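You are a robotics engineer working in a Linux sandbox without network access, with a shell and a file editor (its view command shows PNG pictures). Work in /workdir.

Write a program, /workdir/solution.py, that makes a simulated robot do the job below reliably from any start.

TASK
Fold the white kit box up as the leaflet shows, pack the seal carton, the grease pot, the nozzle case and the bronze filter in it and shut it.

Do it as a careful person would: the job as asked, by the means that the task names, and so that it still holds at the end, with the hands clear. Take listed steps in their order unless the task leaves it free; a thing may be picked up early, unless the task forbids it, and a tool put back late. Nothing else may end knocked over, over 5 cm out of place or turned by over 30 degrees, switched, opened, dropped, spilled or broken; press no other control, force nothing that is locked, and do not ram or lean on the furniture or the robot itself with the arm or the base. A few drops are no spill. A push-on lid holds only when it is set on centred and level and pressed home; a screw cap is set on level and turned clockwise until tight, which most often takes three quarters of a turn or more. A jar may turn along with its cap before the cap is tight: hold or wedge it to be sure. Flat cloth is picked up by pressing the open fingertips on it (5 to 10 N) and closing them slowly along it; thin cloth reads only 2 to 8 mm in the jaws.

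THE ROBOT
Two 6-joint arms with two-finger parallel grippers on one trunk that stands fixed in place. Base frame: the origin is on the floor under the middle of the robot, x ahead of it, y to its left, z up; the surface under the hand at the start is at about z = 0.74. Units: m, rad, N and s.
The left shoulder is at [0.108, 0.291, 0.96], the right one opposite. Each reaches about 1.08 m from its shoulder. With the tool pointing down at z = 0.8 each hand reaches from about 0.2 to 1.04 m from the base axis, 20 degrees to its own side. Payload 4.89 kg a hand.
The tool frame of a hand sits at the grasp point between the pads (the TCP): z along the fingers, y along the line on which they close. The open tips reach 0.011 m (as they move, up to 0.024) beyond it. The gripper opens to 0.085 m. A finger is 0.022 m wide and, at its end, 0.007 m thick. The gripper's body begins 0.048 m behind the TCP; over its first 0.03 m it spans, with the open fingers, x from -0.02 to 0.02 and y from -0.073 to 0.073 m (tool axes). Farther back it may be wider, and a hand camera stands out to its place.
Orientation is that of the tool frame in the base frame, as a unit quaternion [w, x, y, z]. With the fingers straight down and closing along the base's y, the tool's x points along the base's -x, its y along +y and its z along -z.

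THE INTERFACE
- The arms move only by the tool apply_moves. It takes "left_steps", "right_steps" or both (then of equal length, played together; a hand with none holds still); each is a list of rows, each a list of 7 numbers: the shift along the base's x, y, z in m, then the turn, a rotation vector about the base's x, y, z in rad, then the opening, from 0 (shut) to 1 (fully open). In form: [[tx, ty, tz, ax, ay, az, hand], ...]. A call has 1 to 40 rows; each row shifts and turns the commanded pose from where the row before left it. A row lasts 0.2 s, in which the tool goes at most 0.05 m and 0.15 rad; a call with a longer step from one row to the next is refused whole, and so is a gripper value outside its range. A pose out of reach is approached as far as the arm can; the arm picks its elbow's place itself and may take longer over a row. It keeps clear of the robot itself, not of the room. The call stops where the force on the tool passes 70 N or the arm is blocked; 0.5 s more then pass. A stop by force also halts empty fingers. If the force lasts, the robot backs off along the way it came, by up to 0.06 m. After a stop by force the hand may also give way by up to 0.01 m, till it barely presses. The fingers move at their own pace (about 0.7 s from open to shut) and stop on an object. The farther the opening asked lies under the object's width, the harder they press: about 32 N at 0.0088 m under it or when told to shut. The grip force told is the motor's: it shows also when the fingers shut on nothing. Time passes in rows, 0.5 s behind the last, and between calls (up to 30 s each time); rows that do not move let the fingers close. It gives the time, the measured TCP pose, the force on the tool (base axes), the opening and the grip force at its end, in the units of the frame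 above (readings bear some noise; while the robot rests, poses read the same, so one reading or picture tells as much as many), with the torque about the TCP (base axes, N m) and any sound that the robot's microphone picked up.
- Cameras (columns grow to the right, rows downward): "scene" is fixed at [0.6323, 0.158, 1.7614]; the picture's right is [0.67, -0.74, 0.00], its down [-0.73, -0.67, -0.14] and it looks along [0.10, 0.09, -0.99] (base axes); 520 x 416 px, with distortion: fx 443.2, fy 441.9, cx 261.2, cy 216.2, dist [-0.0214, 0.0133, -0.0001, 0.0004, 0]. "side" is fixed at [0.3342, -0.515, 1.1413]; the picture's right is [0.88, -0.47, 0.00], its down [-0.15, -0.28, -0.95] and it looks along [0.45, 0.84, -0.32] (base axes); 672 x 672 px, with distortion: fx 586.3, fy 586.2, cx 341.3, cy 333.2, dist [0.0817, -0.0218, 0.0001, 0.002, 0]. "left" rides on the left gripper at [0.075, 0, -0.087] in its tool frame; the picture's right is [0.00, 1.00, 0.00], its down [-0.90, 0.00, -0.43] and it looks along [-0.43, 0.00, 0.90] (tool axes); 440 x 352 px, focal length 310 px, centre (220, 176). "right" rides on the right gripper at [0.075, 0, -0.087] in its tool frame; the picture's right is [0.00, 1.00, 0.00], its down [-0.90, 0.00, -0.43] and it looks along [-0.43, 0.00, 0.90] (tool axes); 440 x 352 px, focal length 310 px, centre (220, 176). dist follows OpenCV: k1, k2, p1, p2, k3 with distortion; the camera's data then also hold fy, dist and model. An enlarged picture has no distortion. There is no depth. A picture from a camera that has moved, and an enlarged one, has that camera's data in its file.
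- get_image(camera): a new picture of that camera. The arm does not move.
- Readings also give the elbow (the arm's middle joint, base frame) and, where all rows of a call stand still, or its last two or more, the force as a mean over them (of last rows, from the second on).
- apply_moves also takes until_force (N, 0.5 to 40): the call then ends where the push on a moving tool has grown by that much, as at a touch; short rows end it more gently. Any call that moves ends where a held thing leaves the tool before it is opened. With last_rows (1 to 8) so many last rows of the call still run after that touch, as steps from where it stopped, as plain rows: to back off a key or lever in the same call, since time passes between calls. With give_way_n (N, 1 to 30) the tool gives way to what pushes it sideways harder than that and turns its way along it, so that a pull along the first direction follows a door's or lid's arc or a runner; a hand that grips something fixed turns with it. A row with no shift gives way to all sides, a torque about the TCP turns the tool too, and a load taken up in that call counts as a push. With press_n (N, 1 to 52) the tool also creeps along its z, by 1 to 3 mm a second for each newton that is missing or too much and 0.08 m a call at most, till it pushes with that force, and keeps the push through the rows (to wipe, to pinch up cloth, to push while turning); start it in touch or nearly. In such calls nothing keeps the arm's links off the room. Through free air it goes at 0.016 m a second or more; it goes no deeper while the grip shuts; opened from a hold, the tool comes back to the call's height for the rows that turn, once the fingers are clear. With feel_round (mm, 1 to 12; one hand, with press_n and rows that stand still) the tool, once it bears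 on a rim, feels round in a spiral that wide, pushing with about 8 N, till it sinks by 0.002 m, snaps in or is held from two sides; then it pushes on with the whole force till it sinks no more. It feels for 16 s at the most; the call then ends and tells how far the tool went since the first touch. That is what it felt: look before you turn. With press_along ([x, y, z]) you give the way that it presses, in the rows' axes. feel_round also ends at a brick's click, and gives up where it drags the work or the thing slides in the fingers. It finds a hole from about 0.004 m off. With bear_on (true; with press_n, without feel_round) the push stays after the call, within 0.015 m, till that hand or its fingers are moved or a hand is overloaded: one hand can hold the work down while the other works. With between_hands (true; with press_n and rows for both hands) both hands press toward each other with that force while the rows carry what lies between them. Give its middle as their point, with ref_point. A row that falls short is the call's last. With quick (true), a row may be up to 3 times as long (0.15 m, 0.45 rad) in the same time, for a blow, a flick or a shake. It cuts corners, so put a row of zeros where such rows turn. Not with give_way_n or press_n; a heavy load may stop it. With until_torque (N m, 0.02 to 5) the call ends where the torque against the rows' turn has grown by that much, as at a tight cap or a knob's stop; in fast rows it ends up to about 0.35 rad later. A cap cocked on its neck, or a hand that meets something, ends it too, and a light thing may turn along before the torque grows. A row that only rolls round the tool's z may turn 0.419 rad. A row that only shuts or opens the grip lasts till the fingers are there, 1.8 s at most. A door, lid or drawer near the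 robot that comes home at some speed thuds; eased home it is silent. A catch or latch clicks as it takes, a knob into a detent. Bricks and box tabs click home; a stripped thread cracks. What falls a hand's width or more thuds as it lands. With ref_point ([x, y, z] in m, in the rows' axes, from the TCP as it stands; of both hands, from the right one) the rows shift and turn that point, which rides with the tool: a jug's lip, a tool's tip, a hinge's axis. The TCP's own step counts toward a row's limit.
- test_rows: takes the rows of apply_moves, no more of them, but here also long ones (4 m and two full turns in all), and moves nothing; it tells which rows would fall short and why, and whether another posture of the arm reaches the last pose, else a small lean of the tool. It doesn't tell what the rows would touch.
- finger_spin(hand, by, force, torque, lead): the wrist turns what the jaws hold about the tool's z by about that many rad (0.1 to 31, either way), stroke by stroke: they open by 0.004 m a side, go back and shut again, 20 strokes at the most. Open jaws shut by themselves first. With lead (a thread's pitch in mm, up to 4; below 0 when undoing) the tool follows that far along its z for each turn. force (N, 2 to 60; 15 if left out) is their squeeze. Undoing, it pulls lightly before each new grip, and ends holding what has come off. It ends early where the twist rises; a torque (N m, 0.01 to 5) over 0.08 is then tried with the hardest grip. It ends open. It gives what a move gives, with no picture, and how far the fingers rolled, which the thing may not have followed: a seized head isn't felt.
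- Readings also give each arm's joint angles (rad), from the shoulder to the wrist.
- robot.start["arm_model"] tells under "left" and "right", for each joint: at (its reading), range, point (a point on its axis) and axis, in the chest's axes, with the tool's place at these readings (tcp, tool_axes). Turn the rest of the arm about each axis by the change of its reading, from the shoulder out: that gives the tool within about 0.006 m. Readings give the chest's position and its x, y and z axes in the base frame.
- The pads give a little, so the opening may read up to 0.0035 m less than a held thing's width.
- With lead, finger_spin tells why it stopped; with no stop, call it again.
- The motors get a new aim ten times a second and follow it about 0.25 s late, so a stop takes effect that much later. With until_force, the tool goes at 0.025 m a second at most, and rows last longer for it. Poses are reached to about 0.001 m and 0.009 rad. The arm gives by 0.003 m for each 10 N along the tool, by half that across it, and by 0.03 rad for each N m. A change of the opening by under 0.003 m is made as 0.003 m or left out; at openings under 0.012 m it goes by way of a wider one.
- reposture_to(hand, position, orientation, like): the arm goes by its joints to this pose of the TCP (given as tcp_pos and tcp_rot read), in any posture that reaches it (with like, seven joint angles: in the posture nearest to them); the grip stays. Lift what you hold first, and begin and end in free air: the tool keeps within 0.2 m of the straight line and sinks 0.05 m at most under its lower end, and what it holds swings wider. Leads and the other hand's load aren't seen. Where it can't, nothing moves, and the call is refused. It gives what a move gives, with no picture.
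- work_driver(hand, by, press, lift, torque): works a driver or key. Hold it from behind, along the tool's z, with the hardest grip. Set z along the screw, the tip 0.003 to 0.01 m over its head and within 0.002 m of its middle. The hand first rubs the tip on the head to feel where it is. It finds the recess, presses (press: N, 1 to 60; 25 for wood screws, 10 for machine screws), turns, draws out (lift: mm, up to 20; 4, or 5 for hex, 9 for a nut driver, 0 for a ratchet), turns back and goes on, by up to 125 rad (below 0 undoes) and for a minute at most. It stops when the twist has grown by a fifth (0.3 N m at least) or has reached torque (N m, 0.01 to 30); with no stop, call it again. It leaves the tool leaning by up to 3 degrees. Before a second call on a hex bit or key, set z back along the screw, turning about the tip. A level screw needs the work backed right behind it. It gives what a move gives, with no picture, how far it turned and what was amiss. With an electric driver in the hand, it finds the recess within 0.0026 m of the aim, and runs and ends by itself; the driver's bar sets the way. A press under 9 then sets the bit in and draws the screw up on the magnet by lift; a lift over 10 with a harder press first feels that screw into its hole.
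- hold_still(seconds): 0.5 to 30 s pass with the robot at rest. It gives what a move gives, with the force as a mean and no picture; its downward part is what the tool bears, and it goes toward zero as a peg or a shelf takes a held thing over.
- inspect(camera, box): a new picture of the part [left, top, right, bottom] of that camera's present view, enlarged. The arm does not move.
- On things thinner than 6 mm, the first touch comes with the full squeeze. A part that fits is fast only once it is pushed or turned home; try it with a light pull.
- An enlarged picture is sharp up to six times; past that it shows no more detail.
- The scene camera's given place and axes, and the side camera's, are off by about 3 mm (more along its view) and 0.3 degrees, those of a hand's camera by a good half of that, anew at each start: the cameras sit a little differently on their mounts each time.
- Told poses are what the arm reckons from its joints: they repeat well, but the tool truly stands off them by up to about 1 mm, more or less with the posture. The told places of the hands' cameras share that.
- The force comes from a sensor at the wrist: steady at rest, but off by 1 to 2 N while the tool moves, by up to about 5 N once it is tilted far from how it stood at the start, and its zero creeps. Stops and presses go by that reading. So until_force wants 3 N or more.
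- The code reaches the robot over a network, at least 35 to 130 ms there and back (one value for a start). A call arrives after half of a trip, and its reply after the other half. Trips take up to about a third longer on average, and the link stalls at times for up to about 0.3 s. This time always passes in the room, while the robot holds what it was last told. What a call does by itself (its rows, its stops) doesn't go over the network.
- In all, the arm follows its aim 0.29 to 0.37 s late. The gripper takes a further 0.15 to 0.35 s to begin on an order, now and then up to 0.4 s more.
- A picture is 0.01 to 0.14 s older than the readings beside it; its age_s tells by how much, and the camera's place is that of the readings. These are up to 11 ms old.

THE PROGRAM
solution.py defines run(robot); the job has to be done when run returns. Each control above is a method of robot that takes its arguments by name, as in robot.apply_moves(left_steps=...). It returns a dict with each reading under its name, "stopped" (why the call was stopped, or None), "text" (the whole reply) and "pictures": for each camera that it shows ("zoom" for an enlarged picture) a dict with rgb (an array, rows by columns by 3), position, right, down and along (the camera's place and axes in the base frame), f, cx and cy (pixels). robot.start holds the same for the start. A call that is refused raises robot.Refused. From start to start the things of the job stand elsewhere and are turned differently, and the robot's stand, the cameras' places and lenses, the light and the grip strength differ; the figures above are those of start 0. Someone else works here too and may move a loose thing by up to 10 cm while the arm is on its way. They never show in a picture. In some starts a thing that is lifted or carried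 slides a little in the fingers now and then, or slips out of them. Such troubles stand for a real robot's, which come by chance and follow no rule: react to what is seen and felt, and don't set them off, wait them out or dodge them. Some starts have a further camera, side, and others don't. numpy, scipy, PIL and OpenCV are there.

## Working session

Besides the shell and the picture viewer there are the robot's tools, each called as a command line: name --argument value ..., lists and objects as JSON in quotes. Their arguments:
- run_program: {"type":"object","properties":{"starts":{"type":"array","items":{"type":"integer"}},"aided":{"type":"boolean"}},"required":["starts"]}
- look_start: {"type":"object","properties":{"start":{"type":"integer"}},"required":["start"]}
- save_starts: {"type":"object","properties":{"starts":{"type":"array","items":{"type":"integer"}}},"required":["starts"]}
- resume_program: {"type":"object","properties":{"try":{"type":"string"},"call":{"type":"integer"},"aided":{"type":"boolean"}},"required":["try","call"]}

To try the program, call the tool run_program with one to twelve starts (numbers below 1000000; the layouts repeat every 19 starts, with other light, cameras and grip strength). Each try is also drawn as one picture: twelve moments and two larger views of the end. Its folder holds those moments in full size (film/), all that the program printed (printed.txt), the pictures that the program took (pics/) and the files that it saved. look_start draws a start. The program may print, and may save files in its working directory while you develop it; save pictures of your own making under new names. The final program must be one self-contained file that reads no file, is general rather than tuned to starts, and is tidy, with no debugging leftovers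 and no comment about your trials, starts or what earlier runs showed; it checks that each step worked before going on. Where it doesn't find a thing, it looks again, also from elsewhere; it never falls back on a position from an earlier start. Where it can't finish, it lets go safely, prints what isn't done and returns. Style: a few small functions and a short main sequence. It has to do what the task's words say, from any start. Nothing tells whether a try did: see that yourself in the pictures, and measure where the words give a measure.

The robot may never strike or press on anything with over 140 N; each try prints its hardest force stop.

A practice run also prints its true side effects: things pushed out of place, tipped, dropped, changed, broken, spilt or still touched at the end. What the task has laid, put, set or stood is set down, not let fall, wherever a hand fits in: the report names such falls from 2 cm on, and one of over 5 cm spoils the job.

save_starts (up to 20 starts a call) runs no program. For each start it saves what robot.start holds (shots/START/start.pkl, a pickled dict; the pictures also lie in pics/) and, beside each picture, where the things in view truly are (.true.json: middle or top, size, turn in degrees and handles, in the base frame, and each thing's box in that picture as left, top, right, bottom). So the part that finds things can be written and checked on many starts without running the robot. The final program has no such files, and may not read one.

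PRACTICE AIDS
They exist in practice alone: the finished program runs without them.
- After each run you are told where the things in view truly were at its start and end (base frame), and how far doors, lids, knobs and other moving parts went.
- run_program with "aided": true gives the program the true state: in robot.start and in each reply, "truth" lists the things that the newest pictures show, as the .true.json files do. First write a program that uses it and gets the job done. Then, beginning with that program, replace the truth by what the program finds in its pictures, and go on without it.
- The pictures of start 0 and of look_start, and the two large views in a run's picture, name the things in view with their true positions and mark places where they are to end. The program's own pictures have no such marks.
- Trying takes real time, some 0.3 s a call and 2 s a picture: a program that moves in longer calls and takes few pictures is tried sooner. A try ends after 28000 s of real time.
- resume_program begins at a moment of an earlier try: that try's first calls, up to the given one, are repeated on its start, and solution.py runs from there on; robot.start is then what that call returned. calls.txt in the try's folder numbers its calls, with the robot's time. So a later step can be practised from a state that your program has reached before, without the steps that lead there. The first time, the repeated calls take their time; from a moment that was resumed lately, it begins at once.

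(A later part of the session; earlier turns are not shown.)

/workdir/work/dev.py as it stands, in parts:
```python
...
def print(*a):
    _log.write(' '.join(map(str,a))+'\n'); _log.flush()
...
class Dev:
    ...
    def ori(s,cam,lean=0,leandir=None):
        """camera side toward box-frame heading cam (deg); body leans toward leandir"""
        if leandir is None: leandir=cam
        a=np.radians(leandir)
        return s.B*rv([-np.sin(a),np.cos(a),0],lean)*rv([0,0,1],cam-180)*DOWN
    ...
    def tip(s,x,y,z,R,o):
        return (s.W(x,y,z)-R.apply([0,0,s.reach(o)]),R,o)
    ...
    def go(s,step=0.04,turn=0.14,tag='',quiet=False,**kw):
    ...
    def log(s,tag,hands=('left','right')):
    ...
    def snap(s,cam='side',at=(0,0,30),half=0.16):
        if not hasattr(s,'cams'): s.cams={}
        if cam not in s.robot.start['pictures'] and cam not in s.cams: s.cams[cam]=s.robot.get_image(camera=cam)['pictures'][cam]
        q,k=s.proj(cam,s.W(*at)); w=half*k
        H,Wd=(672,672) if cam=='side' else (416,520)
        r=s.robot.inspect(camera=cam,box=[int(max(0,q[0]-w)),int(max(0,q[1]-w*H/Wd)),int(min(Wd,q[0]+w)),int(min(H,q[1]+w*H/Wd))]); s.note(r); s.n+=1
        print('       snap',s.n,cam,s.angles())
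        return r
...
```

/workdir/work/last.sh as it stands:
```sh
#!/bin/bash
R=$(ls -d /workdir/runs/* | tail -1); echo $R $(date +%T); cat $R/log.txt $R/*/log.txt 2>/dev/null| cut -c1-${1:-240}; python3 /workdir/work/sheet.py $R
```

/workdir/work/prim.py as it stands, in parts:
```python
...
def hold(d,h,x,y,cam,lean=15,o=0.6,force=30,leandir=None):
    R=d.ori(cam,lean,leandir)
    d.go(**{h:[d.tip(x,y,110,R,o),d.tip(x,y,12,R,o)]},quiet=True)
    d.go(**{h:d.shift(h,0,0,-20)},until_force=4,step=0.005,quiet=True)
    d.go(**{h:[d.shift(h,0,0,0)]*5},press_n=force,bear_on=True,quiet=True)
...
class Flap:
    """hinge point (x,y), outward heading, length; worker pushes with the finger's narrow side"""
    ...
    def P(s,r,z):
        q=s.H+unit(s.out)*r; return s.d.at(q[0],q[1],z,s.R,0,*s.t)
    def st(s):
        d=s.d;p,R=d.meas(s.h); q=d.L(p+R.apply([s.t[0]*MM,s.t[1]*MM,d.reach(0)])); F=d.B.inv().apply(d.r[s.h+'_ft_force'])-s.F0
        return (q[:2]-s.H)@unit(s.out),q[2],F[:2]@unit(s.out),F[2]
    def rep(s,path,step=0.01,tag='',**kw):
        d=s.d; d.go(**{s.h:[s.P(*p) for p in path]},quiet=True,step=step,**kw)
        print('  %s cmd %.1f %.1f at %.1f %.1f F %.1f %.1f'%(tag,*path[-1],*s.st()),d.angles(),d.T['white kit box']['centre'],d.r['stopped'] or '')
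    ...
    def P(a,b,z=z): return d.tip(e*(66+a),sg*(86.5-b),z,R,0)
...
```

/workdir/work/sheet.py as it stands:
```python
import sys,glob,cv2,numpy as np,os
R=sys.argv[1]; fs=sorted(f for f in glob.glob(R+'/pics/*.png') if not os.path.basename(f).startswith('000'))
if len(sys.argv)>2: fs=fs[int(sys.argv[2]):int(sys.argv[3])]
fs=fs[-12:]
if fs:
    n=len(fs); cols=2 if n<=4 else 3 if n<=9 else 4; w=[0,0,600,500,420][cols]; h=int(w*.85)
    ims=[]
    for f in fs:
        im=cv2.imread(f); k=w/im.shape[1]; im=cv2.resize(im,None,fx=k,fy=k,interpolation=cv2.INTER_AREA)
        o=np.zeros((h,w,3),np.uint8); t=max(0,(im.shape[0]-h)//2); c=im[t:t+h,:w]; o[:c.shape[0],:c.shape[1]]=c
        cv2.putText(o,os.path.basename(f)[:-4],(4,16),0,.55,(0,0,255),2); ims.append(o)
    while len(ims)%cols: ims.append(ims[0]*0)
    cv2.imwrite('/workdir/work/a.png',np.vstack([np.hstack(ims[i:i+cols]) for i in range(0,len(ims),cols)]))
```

```bash
cd /workdir; tail -15 runs/015_start6/calls.txt; ls runs/015_start6 runs/015_start6/pics runs/015_start6/film; ls start0/pics
```

```text
54 114.2 s hold_still
55 117.0 s apply_moves
56 119.2 s apply_moves
57 120.7 s apply_moves
58 122.3 s apply_moves
59 124.2 s apply_moves
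60 125.6 s apply_moves
61 131.2 s hold_still
62 133.1 s apply_moves
63 134.2 s apply_moves
64 137.4 s apply_moves
65 138.5 s apply_moves
66 142.6 s apply_moves
67 142.7 s inspect
68 142.8 s inspect
runs/015_start6:
calls.txt
film
film.png
log.txt
pics
printed.txt
solution.py

runs/015_start6/film:
00_0s.png
01_11s.png
02_26s.png
03_37s.png
04_49s.png
05_61s.png
06_75s.png
07_88s.png
08_106s.png
09_119s.png
10_133s.png
11_143s.png

runs/015_start6/pics:
000_left.json
000_left.png
000_right.json
000_right.png
000_scene.json
000_scene.png
000_side.json
000_side.png
041_zoom.json
041_zoom.png
088_zoom.json
088_zoom.png
089_zoom.json
089_zoom.png
000_left.json
000_left.png
000_right.json
000_right.png
000_scene.json
000_scene.png
000_side.json
000_side.png
```

View /workdir/runs/015_start6/pics/088_zoom.png

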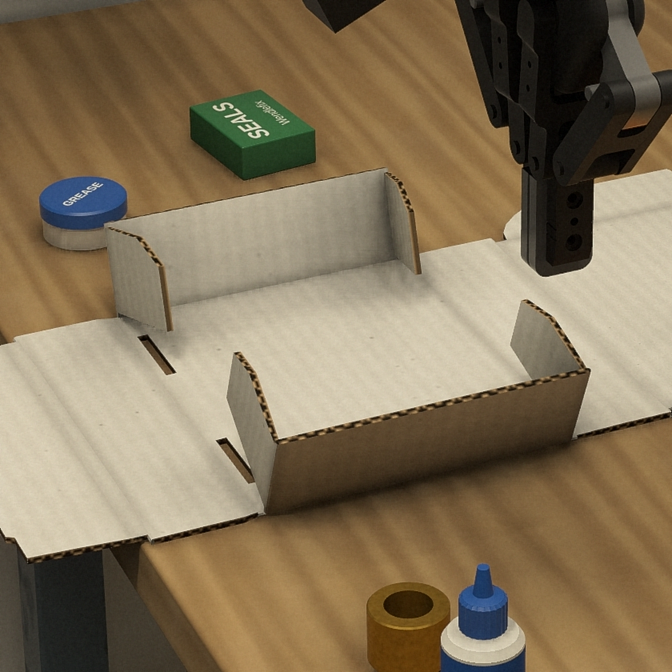

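View /workdir/start0/pics/000_scene.png

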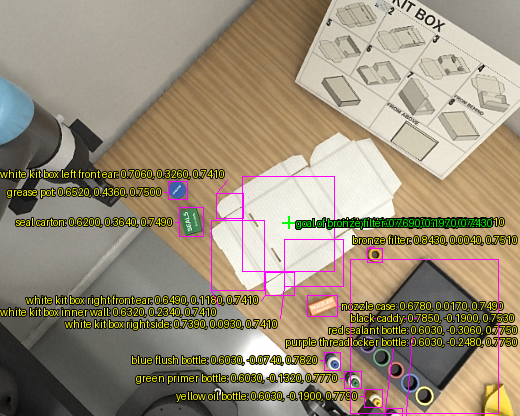

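View /workdir/work/blank_raw.png

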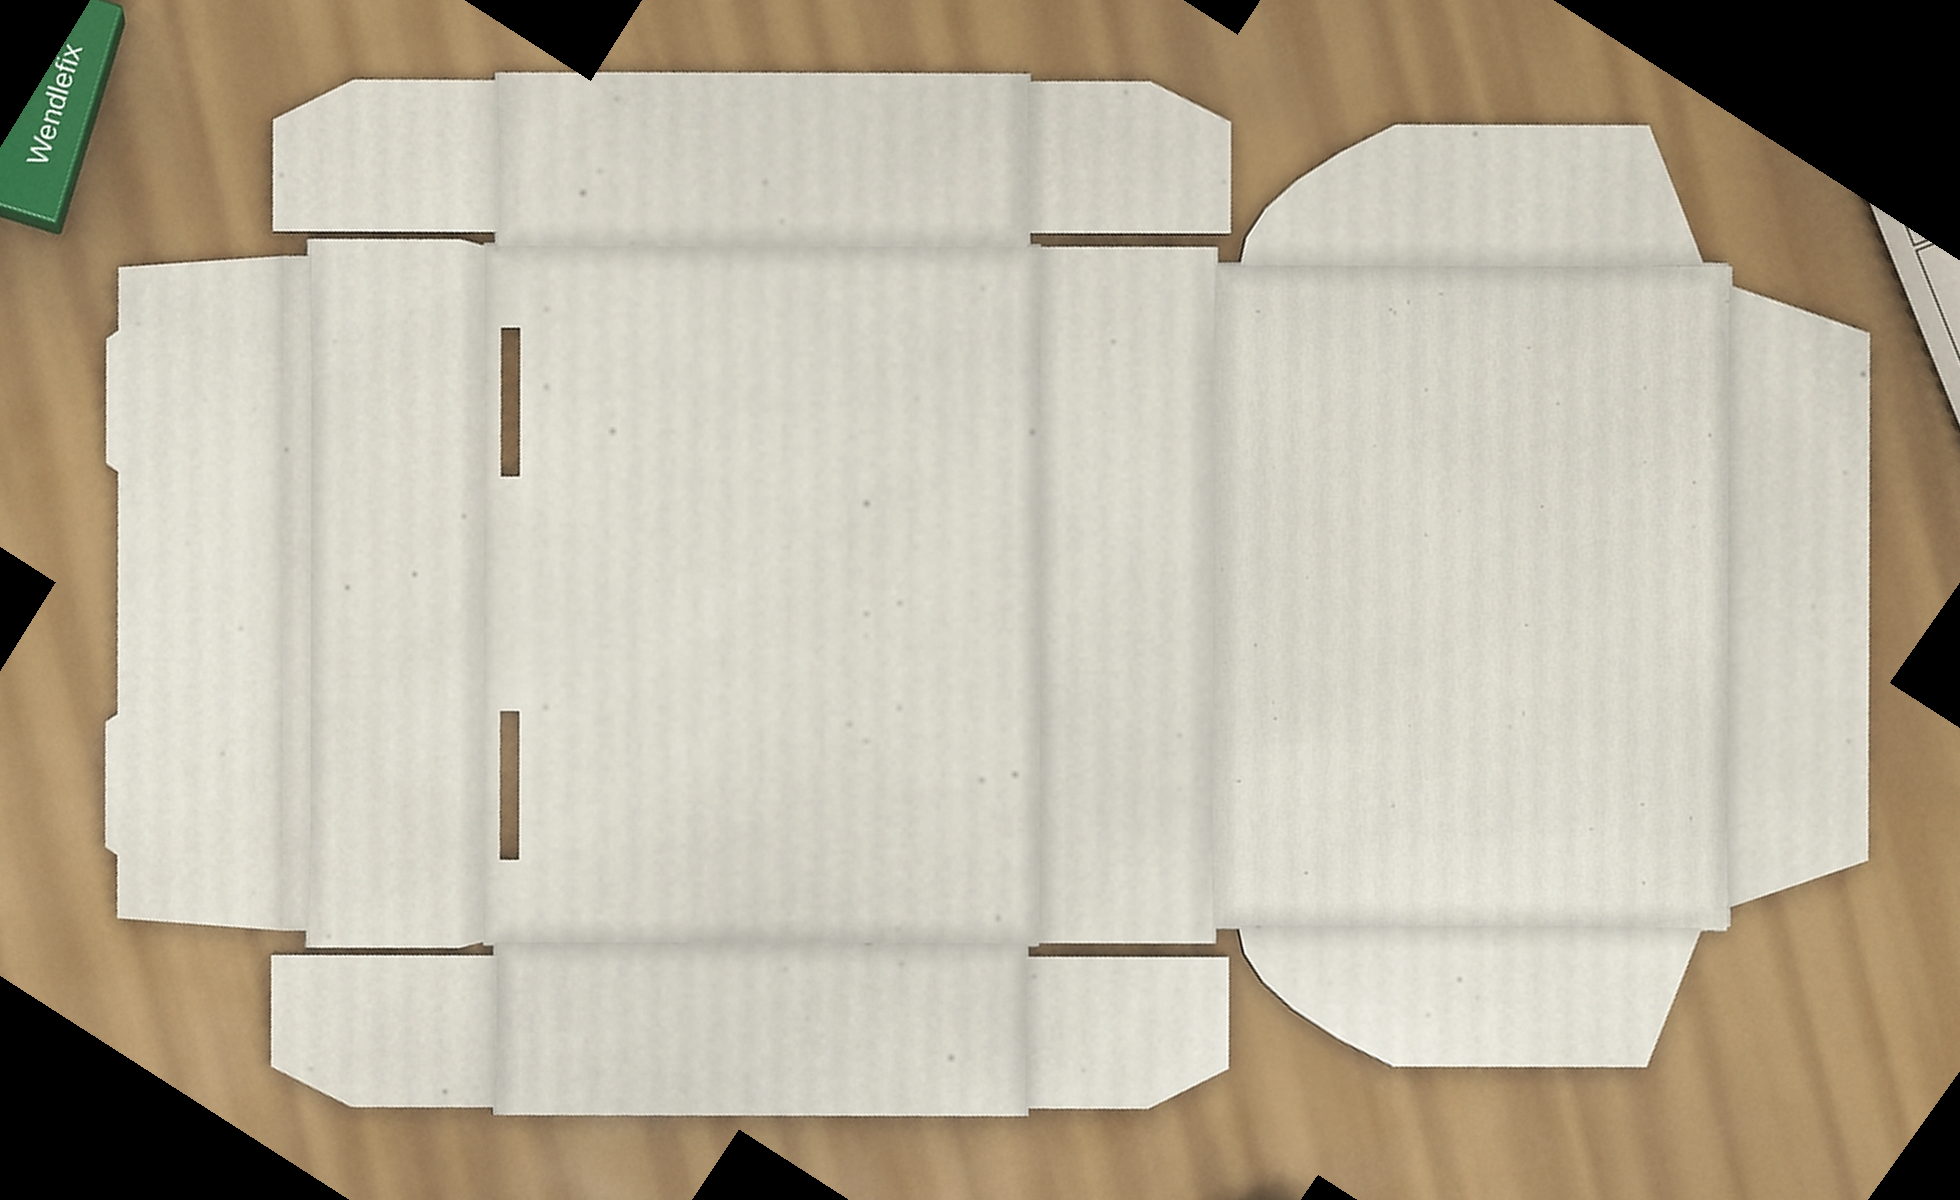

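```bash
cd /workdir; cat shots/6/pics/000_scene.true.json | head -150; cat runs/015_start6/printed.txt | head -30
```

```text
{"time_s": 0.0, "things": [{"name": "white kit box", "centre": [0.507, 0.195, 0.741], "size": [0.173, 0.138, 0.003], "yaw": -90.0, "tilt": 0, "foot_top_z": [0.74, 0.743], "box": [210, 180, 294, 261]}, {"name": "seal carton", "centre": [0.558, 0.423, 0.749], "size": [0.056, 0.04, 0.018], "yaw": 97.0, "tilt": 0, "foot_top_z": [0.74, 0.758], "box": [191, 139, 216, 163]}, {"name": "white kit box inside", "top": [0.509, 0.195, 0.743], "size": [0.146, 0.101], "yaw": -90.0}, {"name": "grease pot", "centre": [0.456, 0.372, 0.75], "size": [0.038, 0.038, 0.02], "yaw": 35.0, "tilt": 0, "foot_top_z": [0.74, 0.76], "box": [182, 181, 198, 197]}, {"name": "nozzle case", "centre": [0.618, 0.023, 0.749], "size": [0.062, 0.026, 0.018], "yaw": -130.0, "tilt": 0, "foot_top_z": [0.74, 0.758], "box": [323, 219, 337, 244]}, {"name": "bronze filter", "centre": [0.458, 0.002, 0.751], "size": [0.029, 0.029, 0.022], "yaw": -62.0, "tilt": 0, "foot_top_z": [0.74, 0.762], "box": [289, 276, 302, 289]}, {"name": "blue flush bottle", "centre": [0.453, -0.074, 0.782], "size": [0.027, 0.027, 0.084], "yaw": 22.0, "tilt": 0, "foot_top_z": [0.74, 0.824], "box": [311, 299, 325, 310]}, {"name": "green primer bottle", "centre": [0.453, -0.132, 0.777], "size": [0.026, 0.026, 0.074], "yaw": 22.0, "tilt": 0, "foot_top_z": [0.74, 0.814], "box": [329, 315, 343, 327]}, {"name": "white kit box left side", "centre": [0.506, 0.303, 0.741], "moves": "turns", "axis": [1.0, 0.01, 0.0], "pivot": [0.507, 0.282, 0.741], "now": 0.0, "shut_open": [90.0, 0.0], "box": [199, 171, 244, 216]}, {"name": "white kit box left front ear", "centre": [0.414, 0.302, 0.741], "handles": [[0.393, 0.293, 0.741]], "moves":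 "turns", "axis": [-0.01, 1.0, 0.0], "pivot": [0.441, 0.303, 0.741], "now": -0.0, "shut_open": [90.0, 0.0], "box": [188, 206, 210, 231]}, {"name": "white kit box right back ear", "centre": [0.598, 0.088, 0.741], "handles": [[0.616, 0.092, 0.741]], "moves": "turns", "axis": [0.01, -1.0, 0.0], "pivot": [0.574, 0.087, 0.741], "now": 0.0, "shut_open": [90.0, 0.0], "box": [294, 209, 314, 232]}, {"name": "white kit box right side", "centre": [0.508, 0.087, 0.741], "moves": "turns", "axis": [-1.0, -0.01, 0.0], "pivot": [0.508, 0.109, 0.741], "now": 0.0, "shut_open": [90.0, 0.0], "box": [260, 223, 306, 271]}, {"name": "yellow oil bottle", "centre": [0.453, -0.19, 0.779], "size": [0.026, 0.026, 0.078], "yaw": 22.0, "tilt": 0, "foot_top_z": [0.74, 0.818], "box": [347, 332, 363, 345]}, {"name": "white kit box left back ear", "centre": [0.597, 0.304, 0.741], "handles": [[0.615, 0.295, 0.741]], "moves": "turns", "axis": [0.01, -1.0, 0.0], "pivot": [0.572, 0.304, 0.741], "now": 0.0, "shut_open": [90.0, 0.0], "box": [233, 161, 256, 180]}, {"name": "black caddy", "centre": [0.635, -0.19, 0.753], "size": [0.262, 0.206, 0.026], "yaw": 0.0, "tilt": 0, "foot_top_z": [0.74, 0.766], "box": [334, 244, 464, 351]}, {"name": "white kit box right lid wing", "centre": [0.687, 0.099, 0.741], "handles": [[0.697, 0.088, 0.741]], "moves": "turns", "axis": [-1.0, -0.01, 0.0], "pivot": [0.684, 0.115, 0.741], "now": 0.0, "shut_open": [90.0, 0.0], "box": [305, 177, 339, 209]}]}
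```

```bash
cd /workdir; cat > work/e1.py <<'E'
def main(robot):
    d=Dev(robot)
    for h in ('left','right'): d.cmd[h][2]=0
    d.go(left=d.tip(20,45,130,d.ori(90,25),.4),right=d.tip(-175,0,130,d.ori(-90),0),tag='pre')
    hold(d,'left',20,45,90,lean=25,o=.4); d.log('held')
    f=Flap(d,'right',(-69,0),180,92,cam=-90)
    d.go(right=[f.P(100,60),f.P(100,-1)],quiet=True)
    f.F0=d.B.inv().apply(d.r['right_ft_force'])
    z0=-1; r=f.L-2
    for i in range(4):
        f.rep([(r,z0)],0.003,'bite')
        F=f.st()[2]
        if F>10-1.5: break
        r-=min(4,(10-F)/2.6)
    L=f.st()[0]; b=L-r
    for a in np.radians([4,8,12,16,20,26,32,40,50,60,70]):
        f.rep([(L*np.cos(a)-b,z0+L*np.sin(a))],0.004,'arc%.0f'%np.degrees(a))
    d.snap('side',(-40,0,30),0.14)
E
cat work/dev.py work/prim.py work/e1.py > solution.py
```

```text
(no output)
```

resume_program --try "015_start6" --call 68 --aided true

```text
start 6: the program ran to its end; ended at 171 s after 22 calls; force stops 0; side effects: kit box is still touched; kit box left back ear is still touched; picture: runs/016_start6/film.png
truly, at the start (base frame, m): white kit box middle [0.507, 0.195, 0.741], turned -90.0 degrees; seal carton middle [0.558, 0.423, 0.749], turned 97.0 degrees; white kit box inside top [0.509, 0.195, 0.743], turned -90.0 degrees; grease pot middle [0.456, 0.372, 0.75], turned 35.0 degrees; nozzle case middle [0.618, 0.023, 0.749], turned -130.0 degrees; bronze filter middle [0.458, 0.002, 0.751], turned -62.0 degrees; blue flush bottle middle [0.453, -0.074, 0.782], turned 22.0 degrees; green primer bottle middle [0.453, -0.132, 0.777], turned 22.0 degrees; white kit box left side middle [0.506, 0.303, 0.741], turned to 0.0 degrees (shut 90.0, open 0.0); white kit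 box left front ear middle [0.414, 0.302, 0.741], turned to -0.0 degrees (shut 90.0, open 0.0); white kit box right back ear middle [0.598, 0.088, 0.741], turned to 0.0 degrees (shut 90.0, open 0.0); white kit box right side middle [0.508, 0.087, 0.741], turned to 0.0 degrees (shut 90.0, open 0.0); yellow oil bottle middle [0.453, -0.19, 0.779], turned 22.0 degrees; white kit box left back ear middle [0.597, 0.304, 0.741], turned to 0.0 degrees (shut 90.0, open 0.0); black caddy middle [0.635, -0.19, 0.753], turned 0.0 degrees; white kit box right lid wing middle [0.687, 0.099, 0.741], turned to 0.0 degrees (shut 90.0, open 0.0)
truly, at the end (base frame, m): white kit box middle [0.515, 0.204, 0.741], turned -87.0 degrees; seal carton middle [0.558, 0.423, 0.749], turned 97.0 degrees; white kit box inside top [0.517, 0.204, 0.743], turned -87.0 degrees; grease pot middle [0.456, 0.372, 0.75], turned 35.0 degrees; nozzle case middle [0.618, 0.023, 0.749], turned -130.0 degrees; bronze filter middle [0.458, 0.002, 0.751], turned -62.0 degrees; white kit box left back ear middle [0.573, 0.271, 0.763], turned to 100.3 degrees (shut 90.0, open 0.0); white kit box left side middle [0.51, 0.291, 0.763], turned to 89.0 degrees (shut 90.0, open 0.0); white kit box left front ear middle [0.449, 0.26, 0.763], turned to 95.2 degrees (shut 90.0, open 0.0); white kit box back wall middle [0.606, 0.21, 0.741], turned to 0.2 degrees (shut 90.0, open 0.0); white kit box wall top middle [0.4, 0.197, 0.742], turned to -0.5 degrees (shut 90.0, open 0.0); white kit box front wall middle [0.425, 0.199, 0.742], turned to 0.5 degrees (shut 90.0, open 0.0); white kit box inner wall middle [0.376, 0.196, 0.742], turned to -0.6 degrees (shut 90.0, open 0.0); white kit box right front ear middle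 [0.456, 0.131, 0.771], turned to 95.2 degrees (shut 90.0, open 0.0); white kit box right back ear middle [0.584, 0.136, 0.77], turned to 93.8 degrees (shut 90.0, open 0.0); white kit box right side middle [0.521, 0.11, 0.762], turned to 68.5 degrees (shut 90.0, open 0.0)
truly, parts that move: white kit box left side turns from 90 (shut) to 0 (open) degrees: 0 at the start, 0 to 135.5 on the way, 89 at the end; white kit box left front ear turns from 90 (shut) to 0 (open) degrees: -0 at the start, -2.3 to 172 on the way, 95.2 at the end; white kit box right back ear turns from 90 (shut) to 0 (open) degrees: 0 at the start, 0 to 172 on the way, 93.8 at the end; white kit box right side turns from 90 (shut) to 0 (open) degrees: 0 at the start, 0 to 133.1 on the way, 68.5 at the end; white kit box left back ear turns from 90 (shut) to 0 (open) degrees: 0 at the start, -2.2 to 172 on the way, 100.3 at the end; white kit box right lid wing turns from 90 (shut) to 0 (open) degrees: 0 at the start, 0 to 0 on the way, -0 at the end; white kit box front wall turns from 90 (shut) to 0 (open) degrees: -0 at the start, -0 to 13.7 on the way, 0.5 at the end; white kit box back wall turns from 90 (shut) to 0 (open) degrees: -0 at the start, -0 to 0.2 on the way, 0.2 at the end
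```

```bash
cd /workdir; work/last.sh
```

```text
/workdir/runs/016_start6 07:14:15
 145.9 pre | L (19.8 44.1 130.0) e(0.3 0.9 -0.0) F(-0.4 -0.8 0.6) g34.0 | R (-175.4 -0.6 129.8) e(0.4 0.7 0.2) F(0.4 -0.4 -0.5) g0.0 | box(0 0 1 y-89 t0) LBE=101 LS=74 LFE=95 RFE=95 RBE=94 RS=68
 150.2 held | L (21.7 41.0 6.5) e(0.0 0.0 0.0) F(-5.3 6.5 28.3) g35.2 | R (-175.9 -0.8 130.0) e(0.9 0.9 0.0) F(0.3 -0.2 -0.6) g0.0 | box(4 7 1 y-87 t0) LBE=99 LS=89 LFE=95 RBE=94 RS=68 RFE=95
  bite cmd 90.0 -1.0 at 90.9 -0.8 F 0.0 -0.2 LBE=99 LS=89 LFE=95 RBE=94 RFE=95 RS=68 [0.514, 0.205, 0.741] 
  bite cmd 86.2 -1.0 at 87.0 -1.1 F -0.2 -0.7 LBE=99 LS=89 LFE=95 RBE=94 RFE=95 RS=68 [0.514, 0.205, 0.741] 
  bite cmd 82.2 -1.0 at 84.9 -0.9 F 5.9 -0.3 LBE=99 LS=89 LFE=95 RFE=95 RBE=94 RS=68 [0.514, 0.205, 0.741] 
  bite cmd 80.7 -1.0 at 84.6 -1.2 F 8.0 0.2 LBE=99 LS=89 LFE=95 RFE=95 RBE=94 RS=68 [0.514, 0.205, 0.741] 
  arc4 cmd 79.7 4.9 at 83.9 4.0 F 7.7 -0.7 IW=1 LBE=100 LS=89 WT=1 FW=2 LFE=95 RFE=95 RBE=94 RS=68 [0.515, 0.205, 0.741] 
  arc8 cmd 79.1 10.8 at 83.1 10.1 F 7.6 0.2 IW=3 LBE=100 LS=89 WT=3 FW=4 LFE=95 RFE=95 RBE=94 RS=68 [0.515, 0.205, 0.741] 
  arc12 cmd 78.1 16.6 at 82.3 15.6 F 7.0 -0.4 IW=4 LBE=100 LS=89 WT=5 FW=6 LFE=95 RFE=95 RBE=94 RS=68 [0.515, 0.205, 0.741] 
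  arc16 cmd 76.6 22.3 at 80.7 21.2 F 6.3 -0.1 IW=6 LBE=100 LS=89 WT=7 FW=8 LFE=95 RFE=95 RBE=94 RS=68 [0.515, 0.205, 0.741] 
  arc20 cmd 74.8 27.9 at 78.5 27.0 F 6.3 -0.6 IW=8 LBE=100 LS=89 WT=9 FW=10 LFE=95 RFE=95 RBE=94 RS=68 [0.515, 0.204, 0.741] 
  arc26 cmd 71.4 36.1 at 74.7 35.7 F 5.9 0.6 IW=10 LBE=100 LS=89 WT=11 LFE=95 FW=14 RFE=95 RBE=94 RS=68 [0.515, 0.204, 0.741] 
  arc32 cmd 67.1 43.8 at 67.8 43.9 F -0.3 -0.7 LBE=100 LS=89 LFE=95 RFE=95 RBE=94 RS=68 [0.515, 0.204, 0.741] 
  arc40 cmd 60.1 53.3 at 60.6 53.2 F -0.6 -0.5 LBE=100 LS=89 LFE=95 RFE=95 RBE=94 RS=68 [0.515, 0.204, 0.741] 
  arc50 cmd 49.7 63.8 at 50.4 63.8 F 0.0 -0.4 LBE=100 LS=89 LFE=95 RFE=95 RBE=94 RS=68 [0.515, 0.204, 0.741] 
  arc60 cmd 37.6 72.2 at 38.5 72.4 F -0.6 -0.6 LBE=100 LS=89 LFE=95 RFE=95 RBE=94 RS=68 [0.515, 0.204, 0.741] 
  arc70 cmd 24.3 78.5 at 25.6 78.4 F 0.3 -0.4 LBE=100 LS=89 LFE=95 RFE=95 RBE=94 RS=68 [0.515, 0.204, 0.741] 
       snap 21 side LBE=100 LS=89 LFE=95 RFE=95 RBE=94 RS=68
```

View /workdir/work/a.png

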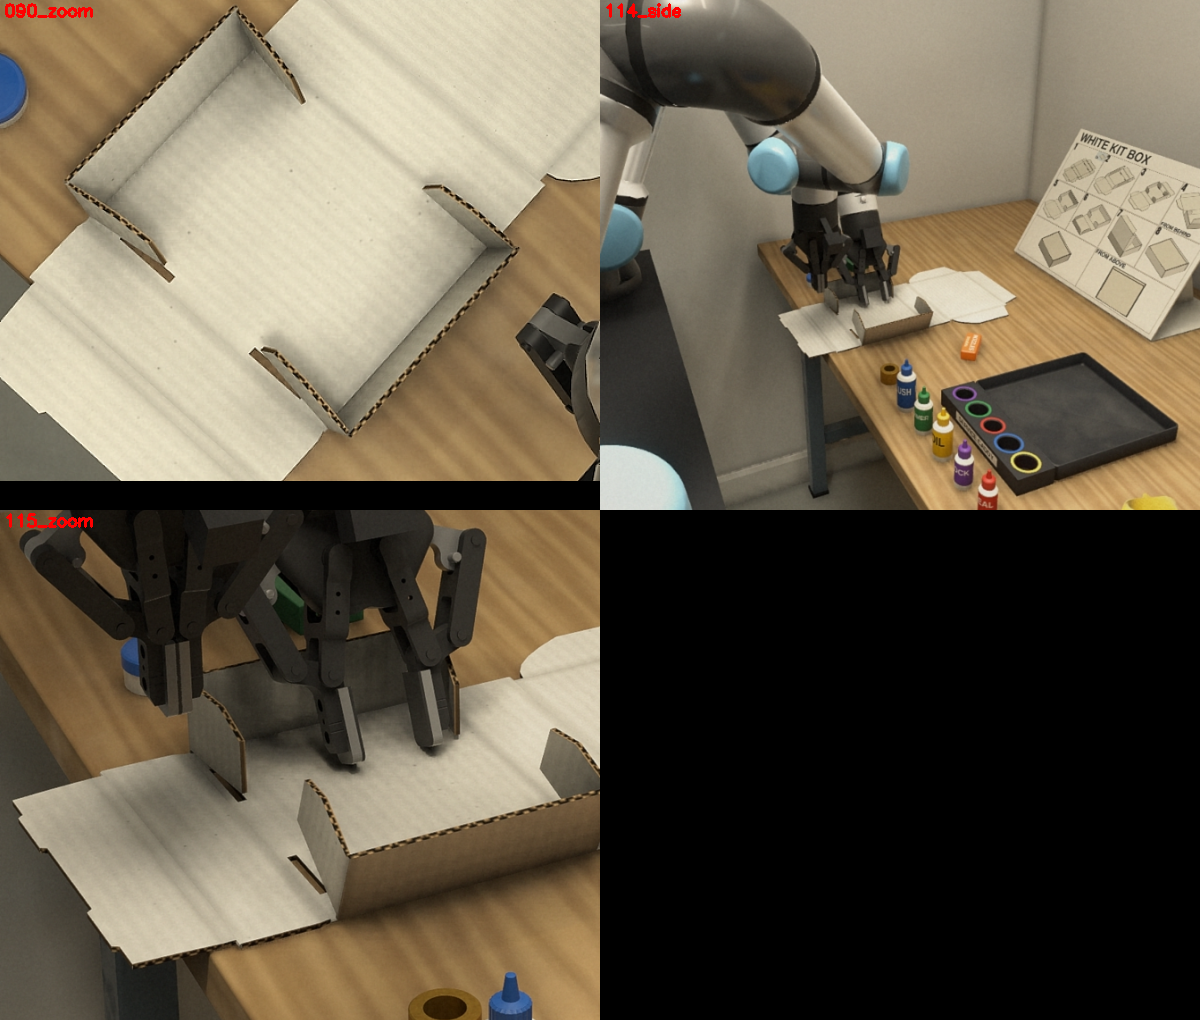

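```bash
cd /workdir; cat > work/clear.py <<'E'
"""rough gripper model (mm, origin at finger tips, z toward tips) for clearance checks in the box frame"""
import numpy as np
from scipy.spatial import cKDTree
from scipy.spatial.transform import Rotation as Rot
def rv(axis,deg): return Rot.from_rotvec(np.asarray(axis,float)*np.radians(deg))
DOWN=Rot.from_quat([0,1,0,0])
def ori(cam,lean=0,leandir=None):
    a=np.radians(cam if leandir is None else leandir); return rv([-np.sin(a),np.cos(a),0],lean)*rv([0,0,1],cam-180)*DOWN
def box(x0,x1,y0,y1,z0,z1,s=3):
    g=np.meshgrid(*[np.linspace(a,b,max(2,int(abs(b-a)/s)+1)) for a,b in ((x0,x1),(y0,y1),(z0,z1))]); return np.stack([v.ravel() for v in g],1)
def link(p,q,hw,r=6):
    t=np.linspace(0,1,16)[:,None]; c=np.array(p)*(1-t)+np.array(q)*t
    a=np.linspace(0,2*np.pi,8,endpoint=False); c=(c[:,None]+r*np.stack([np.cos(a),np.sin(a)],1)).reshape(-1,2)
    return np.array([[x,y,z] for x in np.linspace(-hw,hw,7) for y,z in c])
def grip(o):
    g=o*42.5; T=np.interp(o,[0,.25,.5,.75,1],[24.2,24.4,22.5,18.2,11.1])
    cj=(55.2+7*o**.6,-(T+63.4+24*o)); fj=(25.5+g,-51)
    f=np.vstack([box(-11,11,g,g+6.5,-37.5,0),box(-7,7,g+6.5,g+13,-37,-6.4),link((g+8,-40),fj,13.5,5),link(fj,(13.2,-(T+77.4)),19.5,5),link((fj[0]+5,-56),cj,10),link(cj,(30.6,-(T+83.4)),8)])
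    a=np.linspace(0,2*np.pi,60); cyl=np.array([[r*np.cos(b),r*np.sin(b),-z] for r,z in [(38,z) for z in np.arange(T+100,T+150,4)]+[(42,z) for z in np.arange(T+150,T+300,6)] for b in a])
    return np.vstack([f,f*[1,-1,1],box(-20,20,-30,30,-T-80,-T-48,4),box(-30,30,-37,37,-T-105,-T-78,4),cyl,box(65,100,-15,15,-T-120,-T-87,4),box(30,65,-15,15,-T-125,-T-105,4),box(-55,-30,-18,18,-T-125,-T-87,4)])
def hand(tip,cam,lean=0,leandir=None,o=0): return ori(cam,lean,leandir).apply(grip(o))+tip
def panel(P,s=2):
    import cv2
    P=np.array(P,float); g=box(P[:,0].min(),P[:,0].max(),P[:,1].min(),P[:,1].max(),0,0,s); g=g[::2]
    g=g[[cv2.pointPolygonTest(P.astype(np.float32),(float(x),float(y)),False)>=0 for x,y,_ in g]]; g[:,2]=1.5; return g
def turn(P,pt,axis,deg): return rv(axis,deg).apply(P-pt)+pt
def card(S=75,FE=95,BE=98,FW=0,WT=0,IW=0,BW=0,LID=0,WING=0,TUCK=0):
    fe=turn(panel([(-66,90.3),(-66,128.5),(-102.5,128.5),(-122.3,118.5),(-122.3,90.3)]),[-66,0,1.5],[0,1,0],FE)
    be=turn(panel([(66,90.3),(66,128.5),(97,128.5),(117,118.5),(117,90.3)]),[66,0,1.5],[0,-1,0],BE)
    sd=turn(np.vstack([fe,be,panel([(-66.7,86.5),(66.7,86.5),(66.7,130.3),(-66.7,130.3)])]),[0,86.5,1.5],[1,0,0],S)
    R=lambda a,b,w:panel([(a,-w),(b,-w),(b,w),(a,w)])
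    f=turn(R(-164,-119.4,83),[-119.4,0,1.5],[0,1,0],IW); f=turn(np.vstack([f,R(-119.4,-112,84)]),[-112,0,1.5],[0,1,0],WT); f=turn(np.vstack([f,R(-112,-69,88.5)]),[-69,0,1.5],[0,1,0],FW)
    w=turn(panel([(119.5,82),(126,96),(143,110),(158,118),(222,118),(235,82)]),[0,82,1.5],[1,0,0],WING)
    t=turn(panel([(241,-77.5),(277,-66),(277,66),(241,77.5)]),[241,0,1.5],[0,-1,0],TUCK)
    l=turn(np.vstack([w,w*[1,-1,1],t,R(113,241,83)]),[113,0,1.5],[0,-1,0],LID); l=turn(np.vstack([l,R(69,113,87)]),[69,0,1.5],[0,-1,0],BW)
    return dict(sides=np.vstack([sd,sd*[1,-1,1]]),front=f,lid=l)
def dist(A,B):
    d,i=cKDTree(B).query(A); k=d.argmin(); return '%.0f@%s'%(d[k],np.round(A[k]).astype(int).tolist())
E
python3 -c "
import sys; sys.path.insert(0,'work')
from clear import *
C=card(FW=90,WT=45,IW=45)
for H in [((20,5,3),45,28,None,0),((20,10,3),60,25,None,0),((15,10,3),40,25,None,0.3),((10,25,3),90,25,None,0),((20,15,3),90,28,70,0),((25,0,3),20,25,None,0)]:
    h=hand(*H); print(H,'sides',dist(h,C['sides']),'front',dist(h,C['front']))
    for W in [((-42,0,50),-90,0,None,0),((-42,-20,50),-90,0,None,0),((-42,-10,50),-90,10,-135,0),((-52,-10,45),-90,0,None,0.5),((-52,-10,12),-90,0,None,0.5),((-64,0,12),-90,0,None,0.1)]:
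        print('    ',W,dist(hand(*W),h))
"
```

```text
((20, 5, 3), 45, 28, None, 0) sides 13@[55, 43, 57] front 23@[3, 29, 54]
     ((-42, 0, 50), -90, 0, None, 0) 5@[17, 10, 133]
     ((-42, -20, 50), -90, 0, None, 0) 17@[17, -10, 133]
     ((-42, -10, 50), -90, 10, -135, 0) 27@[4, -10, 136]
     ((-52, -10, 45), -90, 0, None, 0.5) 14@[11, 0, 129]
     ((-52, -10, 12), -90, 0, None, 0.5) 18@[12, 0, 114]
     ((-64, 0, 12), -90, 0, None, 0.1) 26@[-3, 10, 106]
((20, 10, 3), 60, 25, None, 0) sides 9@[57, 39, 50] front 16@[-6, 42, 58]
     ((-42, 0, 50), -90, 0, None, 0) 1@[13, 10, 127]
     ((-42, -20, 50), -90, 0, None, 0) 17@[17, -10, 133]
     ((-42, -10, 50), -90, 10, -135, 0) 24@[1, -10, 132]
     ((-52, -10, 45), -90, 0, None, 0.5) 10@[11, 0, 129]
     ((-52, -10, 12), -90, 0, None, 0.5) 15@[-2, 10, 59]
     ((-64, 0, 12), -90, 0, None, 0.1) 22@[-8, 8, 110]
((15, 10, 3), 40, 25, None, 0.3) sides 17@[53, 40, 60] front 10@[-10, 44, 54]
     ((-42, 0, 50), -90, 0, None, 0) 1@[11, 10, 127]
     ((-42, -20, 50), -90, 0, None, 0) 10@[17, -10, 133]
     ((-42, -10, 50), -90, 10, -135, 0) 21@[3, -10, 134]
     ((-52, -10, 45), -90, 0, None, 0.5) 7@[11, 0, 129]
     ((-52, -10, 12), -90, 0, None, 0.5) 14@[12, 0, 114]
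     ((-64, 0, 12), -90, 0, None, 0.1) 23@[-3, 10, 106]
((10, 25, 3), 90, 25, None, 0) sides 10@[53, 60, 55] front 0@[-19, 37, 50]
     ((-42, 0, 50), -90, 0, None, 0) 4@[-5, 30, 152]
     ((-42, -20, 50), -90, 0, None, 0) 16@[-24, 35, 161]
     ((-42, -10, 50), -90, 10, -135, 0) 25@[-21, 1, 127]
     ((-52, -10, 45), -90, 0, None, 0.5) 12@[-15, 20, 146]
     ((-52, -10, 12), -90, 0, None, 0.5) 7@[-34, 45, 122]
     ((-64, 0, 12), -90, 0, None, 0.1) 13@[-27, 30, 114]
((20, 15, 3), 90, 28, 70, 0) sides 1@[60, 48, 45] front 11@[-10, 51, 56]
     ((-42, 0, 50), -90, 0, None, 0) 9@[17, 10, 133]
     ((-42, -20, 50), -90, 0, None, 0) 26@[17, -10, 133]
     ((-42, -10, 50), -90, 10, -135, 0) 32@[4, -10, 136]
     ((-52, -10, 45), -90, 0, None, 0.5) 19@[12, 0, 132]
     ((-52, -10, 12), -90, 0, None, 0.5) 10@[-2, 10, 59]
     ((-64, 0, 12), -90, 0, None, 0.1) 24@[-19, 10, 73]
((25, 0, 3), 20, 25, None, 0) sides 6@[55, 42, 47] front 37@[17, 28, 54]
     ((-42, 0, 50), -90, 0, None, 0) 4@[17, 10, 133]
     ((-42, -20, 50), -90, 0, None, 0) 10@[17, -10, 133]
     ((-42, -10, 50), -90, 10, -135, 0) 22@[7, -11, 141]
     ((-52, -10, 45), -90, 0, None, 0.5) 10@[11, 0, 129]
     ((-52, -10, 12), -90, 0, None, 0.5) 16@[12, 0, 114]
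     ((-64, 0, 12), -90, 0, None, 0.1) 29@[-3, 10, 106]
```

```bash
cd /workdir; cat > work/e1.py <<'E'
def main(robot):
    d=Dev(robot)
    for h in ('left','right'): d.cmd[h][2]=0
    d.go(left=d.tip(22,5,130,d.ori(45,30),0),right=d.tip(-175,0,130,d.ori(-90),0),tag='pre')
    hold(d,'left',22,5,45,lean=30,o=0); d.log('held')
    f=Flap(d,'right',(-69,0),180,92,cam=-90)
    d.go(right=[f.P(100,60),f.P(100,-0.3)],quiet=True)
    f.F0=d.B.inv().apply(d.r['right_ft_force'])
    z0=-0.3; r=f.L-4
    for i in range(4):
        f.rep([(r,z0)],0.003,'bite')
        F=f.st()[2]
        if F>13-1.5: break
        r-=min(4,(13-F)/2.2)
    L=f.st()[0]; b=L-r
    for a in np.radians([8,16,24,32,40,50,60,70]):
        l=L-min(2.5,.07*np.degrees(a))
        f.rep([(l*np.cos(a)-b,z0+l*np.sin(a))],0.004,'arc%.0f'%np.degrees(a))
    d.snap('side',(-40,0,30),0.14)
    f.rep([(50,76),(75,60),(105,60)],tag='rest')
E
cat work/dev.py work/prim.py work/e1.py > solution.py
```

```text
(no output)
```

resume_program --try "015_start6" --call 68 --aided true

```text
start 6: the program ran to its end; ended at 175 s after 20 calls; force stops 0; side effects: kit box is still touched; picture: runs/017_start6/film.png
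truly, at the start (base frame, m): white kit box middle [0.507, 0.195, 0.741], turned -90.0 degrees; seal carton middle [0.558, 0.423, 0.749], turned 97.0 degrees; white kit box inside top [0.509, 0.195, 0.743], turned -90.0 degrees; grease pot middle [0.456, 0.372, 0.75], turned 35.0 degrees; nozzle case middle [0.618, 0.023, 0.749], turned -130.0 degrees; bronze filter middle [0.458, 0.002, 0.751], turned -62.0 degrees; blue flush bottle middle [0.453, -0.074, 0.782], turned 22.0 degrees; green primer bottle middle [0.453, -0.132, 0.777], turned 22.0 degrees; white kit box left side middle [0.506, 0.303, 0.741], turned to 0.0 degrees (shut 90.0, open 0.0); white kit box left front ear middle [0.414, 0.302, 0.741], turned to -0.0 degrees (shut 90.0, open 0.0); white kit box right back ear middle [0.598, 0.088, 0.741], turned to 0.0 degrees (shut 90.0, open 0.0); white kit box right side middle [0.508, 0.087, 0.741], turned to 0.0 degrees (shut 90.0, open 0.0); yellow oil bottle middle [0.453, -0.19, 0.779], turned 22.0 degrees; white kit box left back ear middle [0.597, 0.304, 0.741], turned to 0.0 degrees (shut 90.0, open 0.0); black caddy middle [0.635, -0.19, 0.753], turned 0.0 degrees; white kit box right lid wing middle [0.687, 0.099, 0.741], turned to 0.0 degrees (shut 90.0, open 0.0)
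truly, at the end (base frame, m): white kit box middle [0.51, 0.197, 0.741], turned -90.0 degrees; seal carton middle [0.558, 0.423, 0.749], turned 97.0 degrees; white kit box inside top [0.512, 0.197, 0.743], turned -90.0 degrees; grease pot middle [0.456, 0.372, 0.75], turned 35.0 degrees; nozzle case middle [0.618, 0.023, 0.749], turned -130.0 degrees; bronze filter middle [0.458, 0.002, 0.751], turned -62.0 degrees; white kit box left back ear middle [0.571, 0.267, 0.769], turned to 101.3 degrees (shut 90.0, open 0.0); white kit box back wall middle [0.601, 0.197, 0.741], turned to 0.2 degrees (shut 90.0, open 0.0); white kit box left side middle [0.509, 0.289, 0.762], turned to 73.6 degrees (shut 90.0, open 0.0); white kit box right back ear middle [0.575, 0.125, 0.77], turned to 93.8 degrees (shut 90.0, open 0.0); white kit box inner wall middle [0.37, 0.196, 0.74], turned to -1.5 degrees (shut 90.0, open 0.0); white kit box wall top middle [0.394, 0.196, 0.741], turned to -1.5 degrees (shut 90.0, open 0.0); white kit box left front ear middle [0.446, 0.263, 0.77], turned to 95.2 degrees (shut 90.0, open 0.0); white kit box right side middle [0.511, 0.102, 0.762], turned to 68.5 degrees (shut 90.0, open 0.0); white kit box right front ear middle [0.447, 0.127, 0.771], turned to 95.2 degrees (shut 90.0, open 0.0); white kit box front wall middle [0.419, 0.196, 0.742], turned to 0.1 degrees (shut 90.0, open 0.0)
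truly, parts that move: white kit box left side turns from 90 (shut) to 0 (open) degrees: 0 at the start, 0 to 73.6 on the way, 73.6 at the end; white kit box left front ear turns from 90 (shut) to 0 (open) degrees: -0 at the start, -0 to 95.2 on the way, 95.2 at the end; white kit box right back ear turns from 90 (shut) to 0 (open) degrees: 0 at the start, 0 to 93.8 on the way, 93.8 at the end; white kit box right side turns from 90 (shut) to 0 (open) degrees: 0 at the start, 0 to 68.5 on the way, 68.5 at the end; white kit box left back ear turns from 90 (shut) to 0 (open) degrees: 0 at the start, 0 to 101.3 on the way, 101.3 at the end; white kit box right lid wing turns from 90 (shut) to 0 (open) degrees: 0 at the start, 0 to 0 on the way, 0 at the end; white kit box right front ear turns from 90 (shut) to 0 (open) degrees: 95.3 at the start, 95.2 to 95.3 on the way, 95.2 at the end; white kit box inner wall turns from 90 (shut) to 0 (open) degrees: -0 at the start, -1.9 to -0 on the way, -1.5 at the end
```

```bash
cd /workdir; work/last.sh
```

```text
/workdir/runs/017_start6 07:19:40
 147.1 pre | L (20.9 4.1 129.4) e(1.0 0.9 0.7) F(0.2 -0.5 1.1) g0.0 | R (-176.3 0.7 130.1) e(1.2 -0.7 -0.1) F(-0.1 -0.2 -0.2) g0.0 | box(0 0 1 y-89 t0) LBE=101 RBE=94 LS=74 LFE=95 RS=68 RFE=95
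 152.5 held | L (20.6 3.3 7.5) e(0.0 0.0 0.0) F(3.3 9.2 28.0) g0.0 | R (-176.7 0.8 130.6) e(1.6 -0.7 -0.6) F(0.0 0.0 -0.8) g0.0 | box(0 0 1 y-89 t0) LBE=101 LS=74 RBE=94 LFE=95 RS=68 RFE=95
  bite cmd 88.0 -0.3 at 90.2 0.6 F 1.1 -0.1 LBE=101 LS=74 RBE=94 LFE=95 RS=68 RFE=95 [0.51, 0.197, 0.741] 
  bite cmd 84.0 -0.3 at 85.5 0.4 F 0.2 0.7 IW=-2 WT=-2 LBE=101 LS=74 RBE=94 LFE=95 RS=68 RFE=95 [0.51, 0.197, 0.741] 
  bite cmd 80.0 -0.3 at 81.5 0.3 F 0.9 0.3 IW=-2 WT=-2 LBE=101 LS=74 RBE=94 LFE=95 RS=68 RFE=95 [0.51, 0.197, 0.741] 
  bite cmd 76.0 -0.3 at 77.7 0.3 F 0.6 0.5 IW=-2 WT=-2 LBE=101 LS=74 RBE=94 LFE=95 RS=68 RFE=95 [0.51, 0.197, 0.741] 
  arc8 cmd 70.7 10.4 at 71.7 10.8 F 0.1 -0.4 IW=-2 WT=-2 LBE=101 LS=74 RBE=94 LFE=95 RFE=95 RS=68 [0.51, 0.197, 0.741] 
  arc16 cmd 67.9 20.8 at 69.0 21.2 F -0.0 -0.5 IW=-2 WT=-2 LBE=101 LS=74 RBE=94 LFE=95 RFE=95 RS=68 [0.51, 0.197, 0.741] 
  arc24 cmd 63.7 30.6 at 64.4 31.0 F 0.1 0.2 IW=-2 WT=-2 LBE=101 LS=74 RBE=94 LFE=95 RFE=95 RS=68 [0.51, 0.197, 0.741] 
  arc32 cmd 58.3 39.7 at 59.2 39.9 F -0.0 -0.1 IW=-2 WT=-2 LBE=101 LS=74 RBE=94 LFE=95 RFE=95 RS=68 [0.51, 0.197, 0.741] 
  arc40 cmd 51.9 48.0 at 52.8 48.3 F -0.2 -0.3 LBE=101 WT=-2 IW=-2 LS=74 RBE=94 LFE=95 RFE=95 RS=68 [0.51, 0.197, 0.741] 
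  arc50 cmd 42.6 57.3 at 43.8 58.1 F -0.1 -0.8 LBE=101 WT=-2 IW=-2 LS=74 RBE=94 LFE=95 RFE=95 RS=68 [0.51, 0.197, 0.741] 
  arc60 cmd 31.9 64.8 at 32.6 65.3 F 0.1 -0.4 LBE=101 LS=74 WT=-2 RBE=94 IW=-2 LFE=95 RFE=95 RS=68 [0.51, 0.197, 0.741] 
  arc70 cmd 20.0 70.4 at 21.2 70.4 F 0.3 0.0 LBE=101 LS=74 RBE=94 WT=-2 LFE=95 RFE=95 IW=-2 RS=68 [0.51, 0.197, 0.741] 
       snap 18 side LBE=101 LS=74 RBE=94 WT=-2 LFE=95 RFE=95 IW=-2 RS=68
  rest cmd 105.0 60.0 at 105.6 60.8 F -0.4 -0.5 LBE=101 LS=74 RBE=94 IW=-2 WT=-2 LFE=95 RS=68 RFE=95 [0.51, 0.197, 0.741] 
```

```bash
cd /workdir; sed -i 's/-0\.3/-3/g' work/e1.py; cat work/dev.py work/prim.py work/e1.py > solution.py
```

```text
(no output)
```

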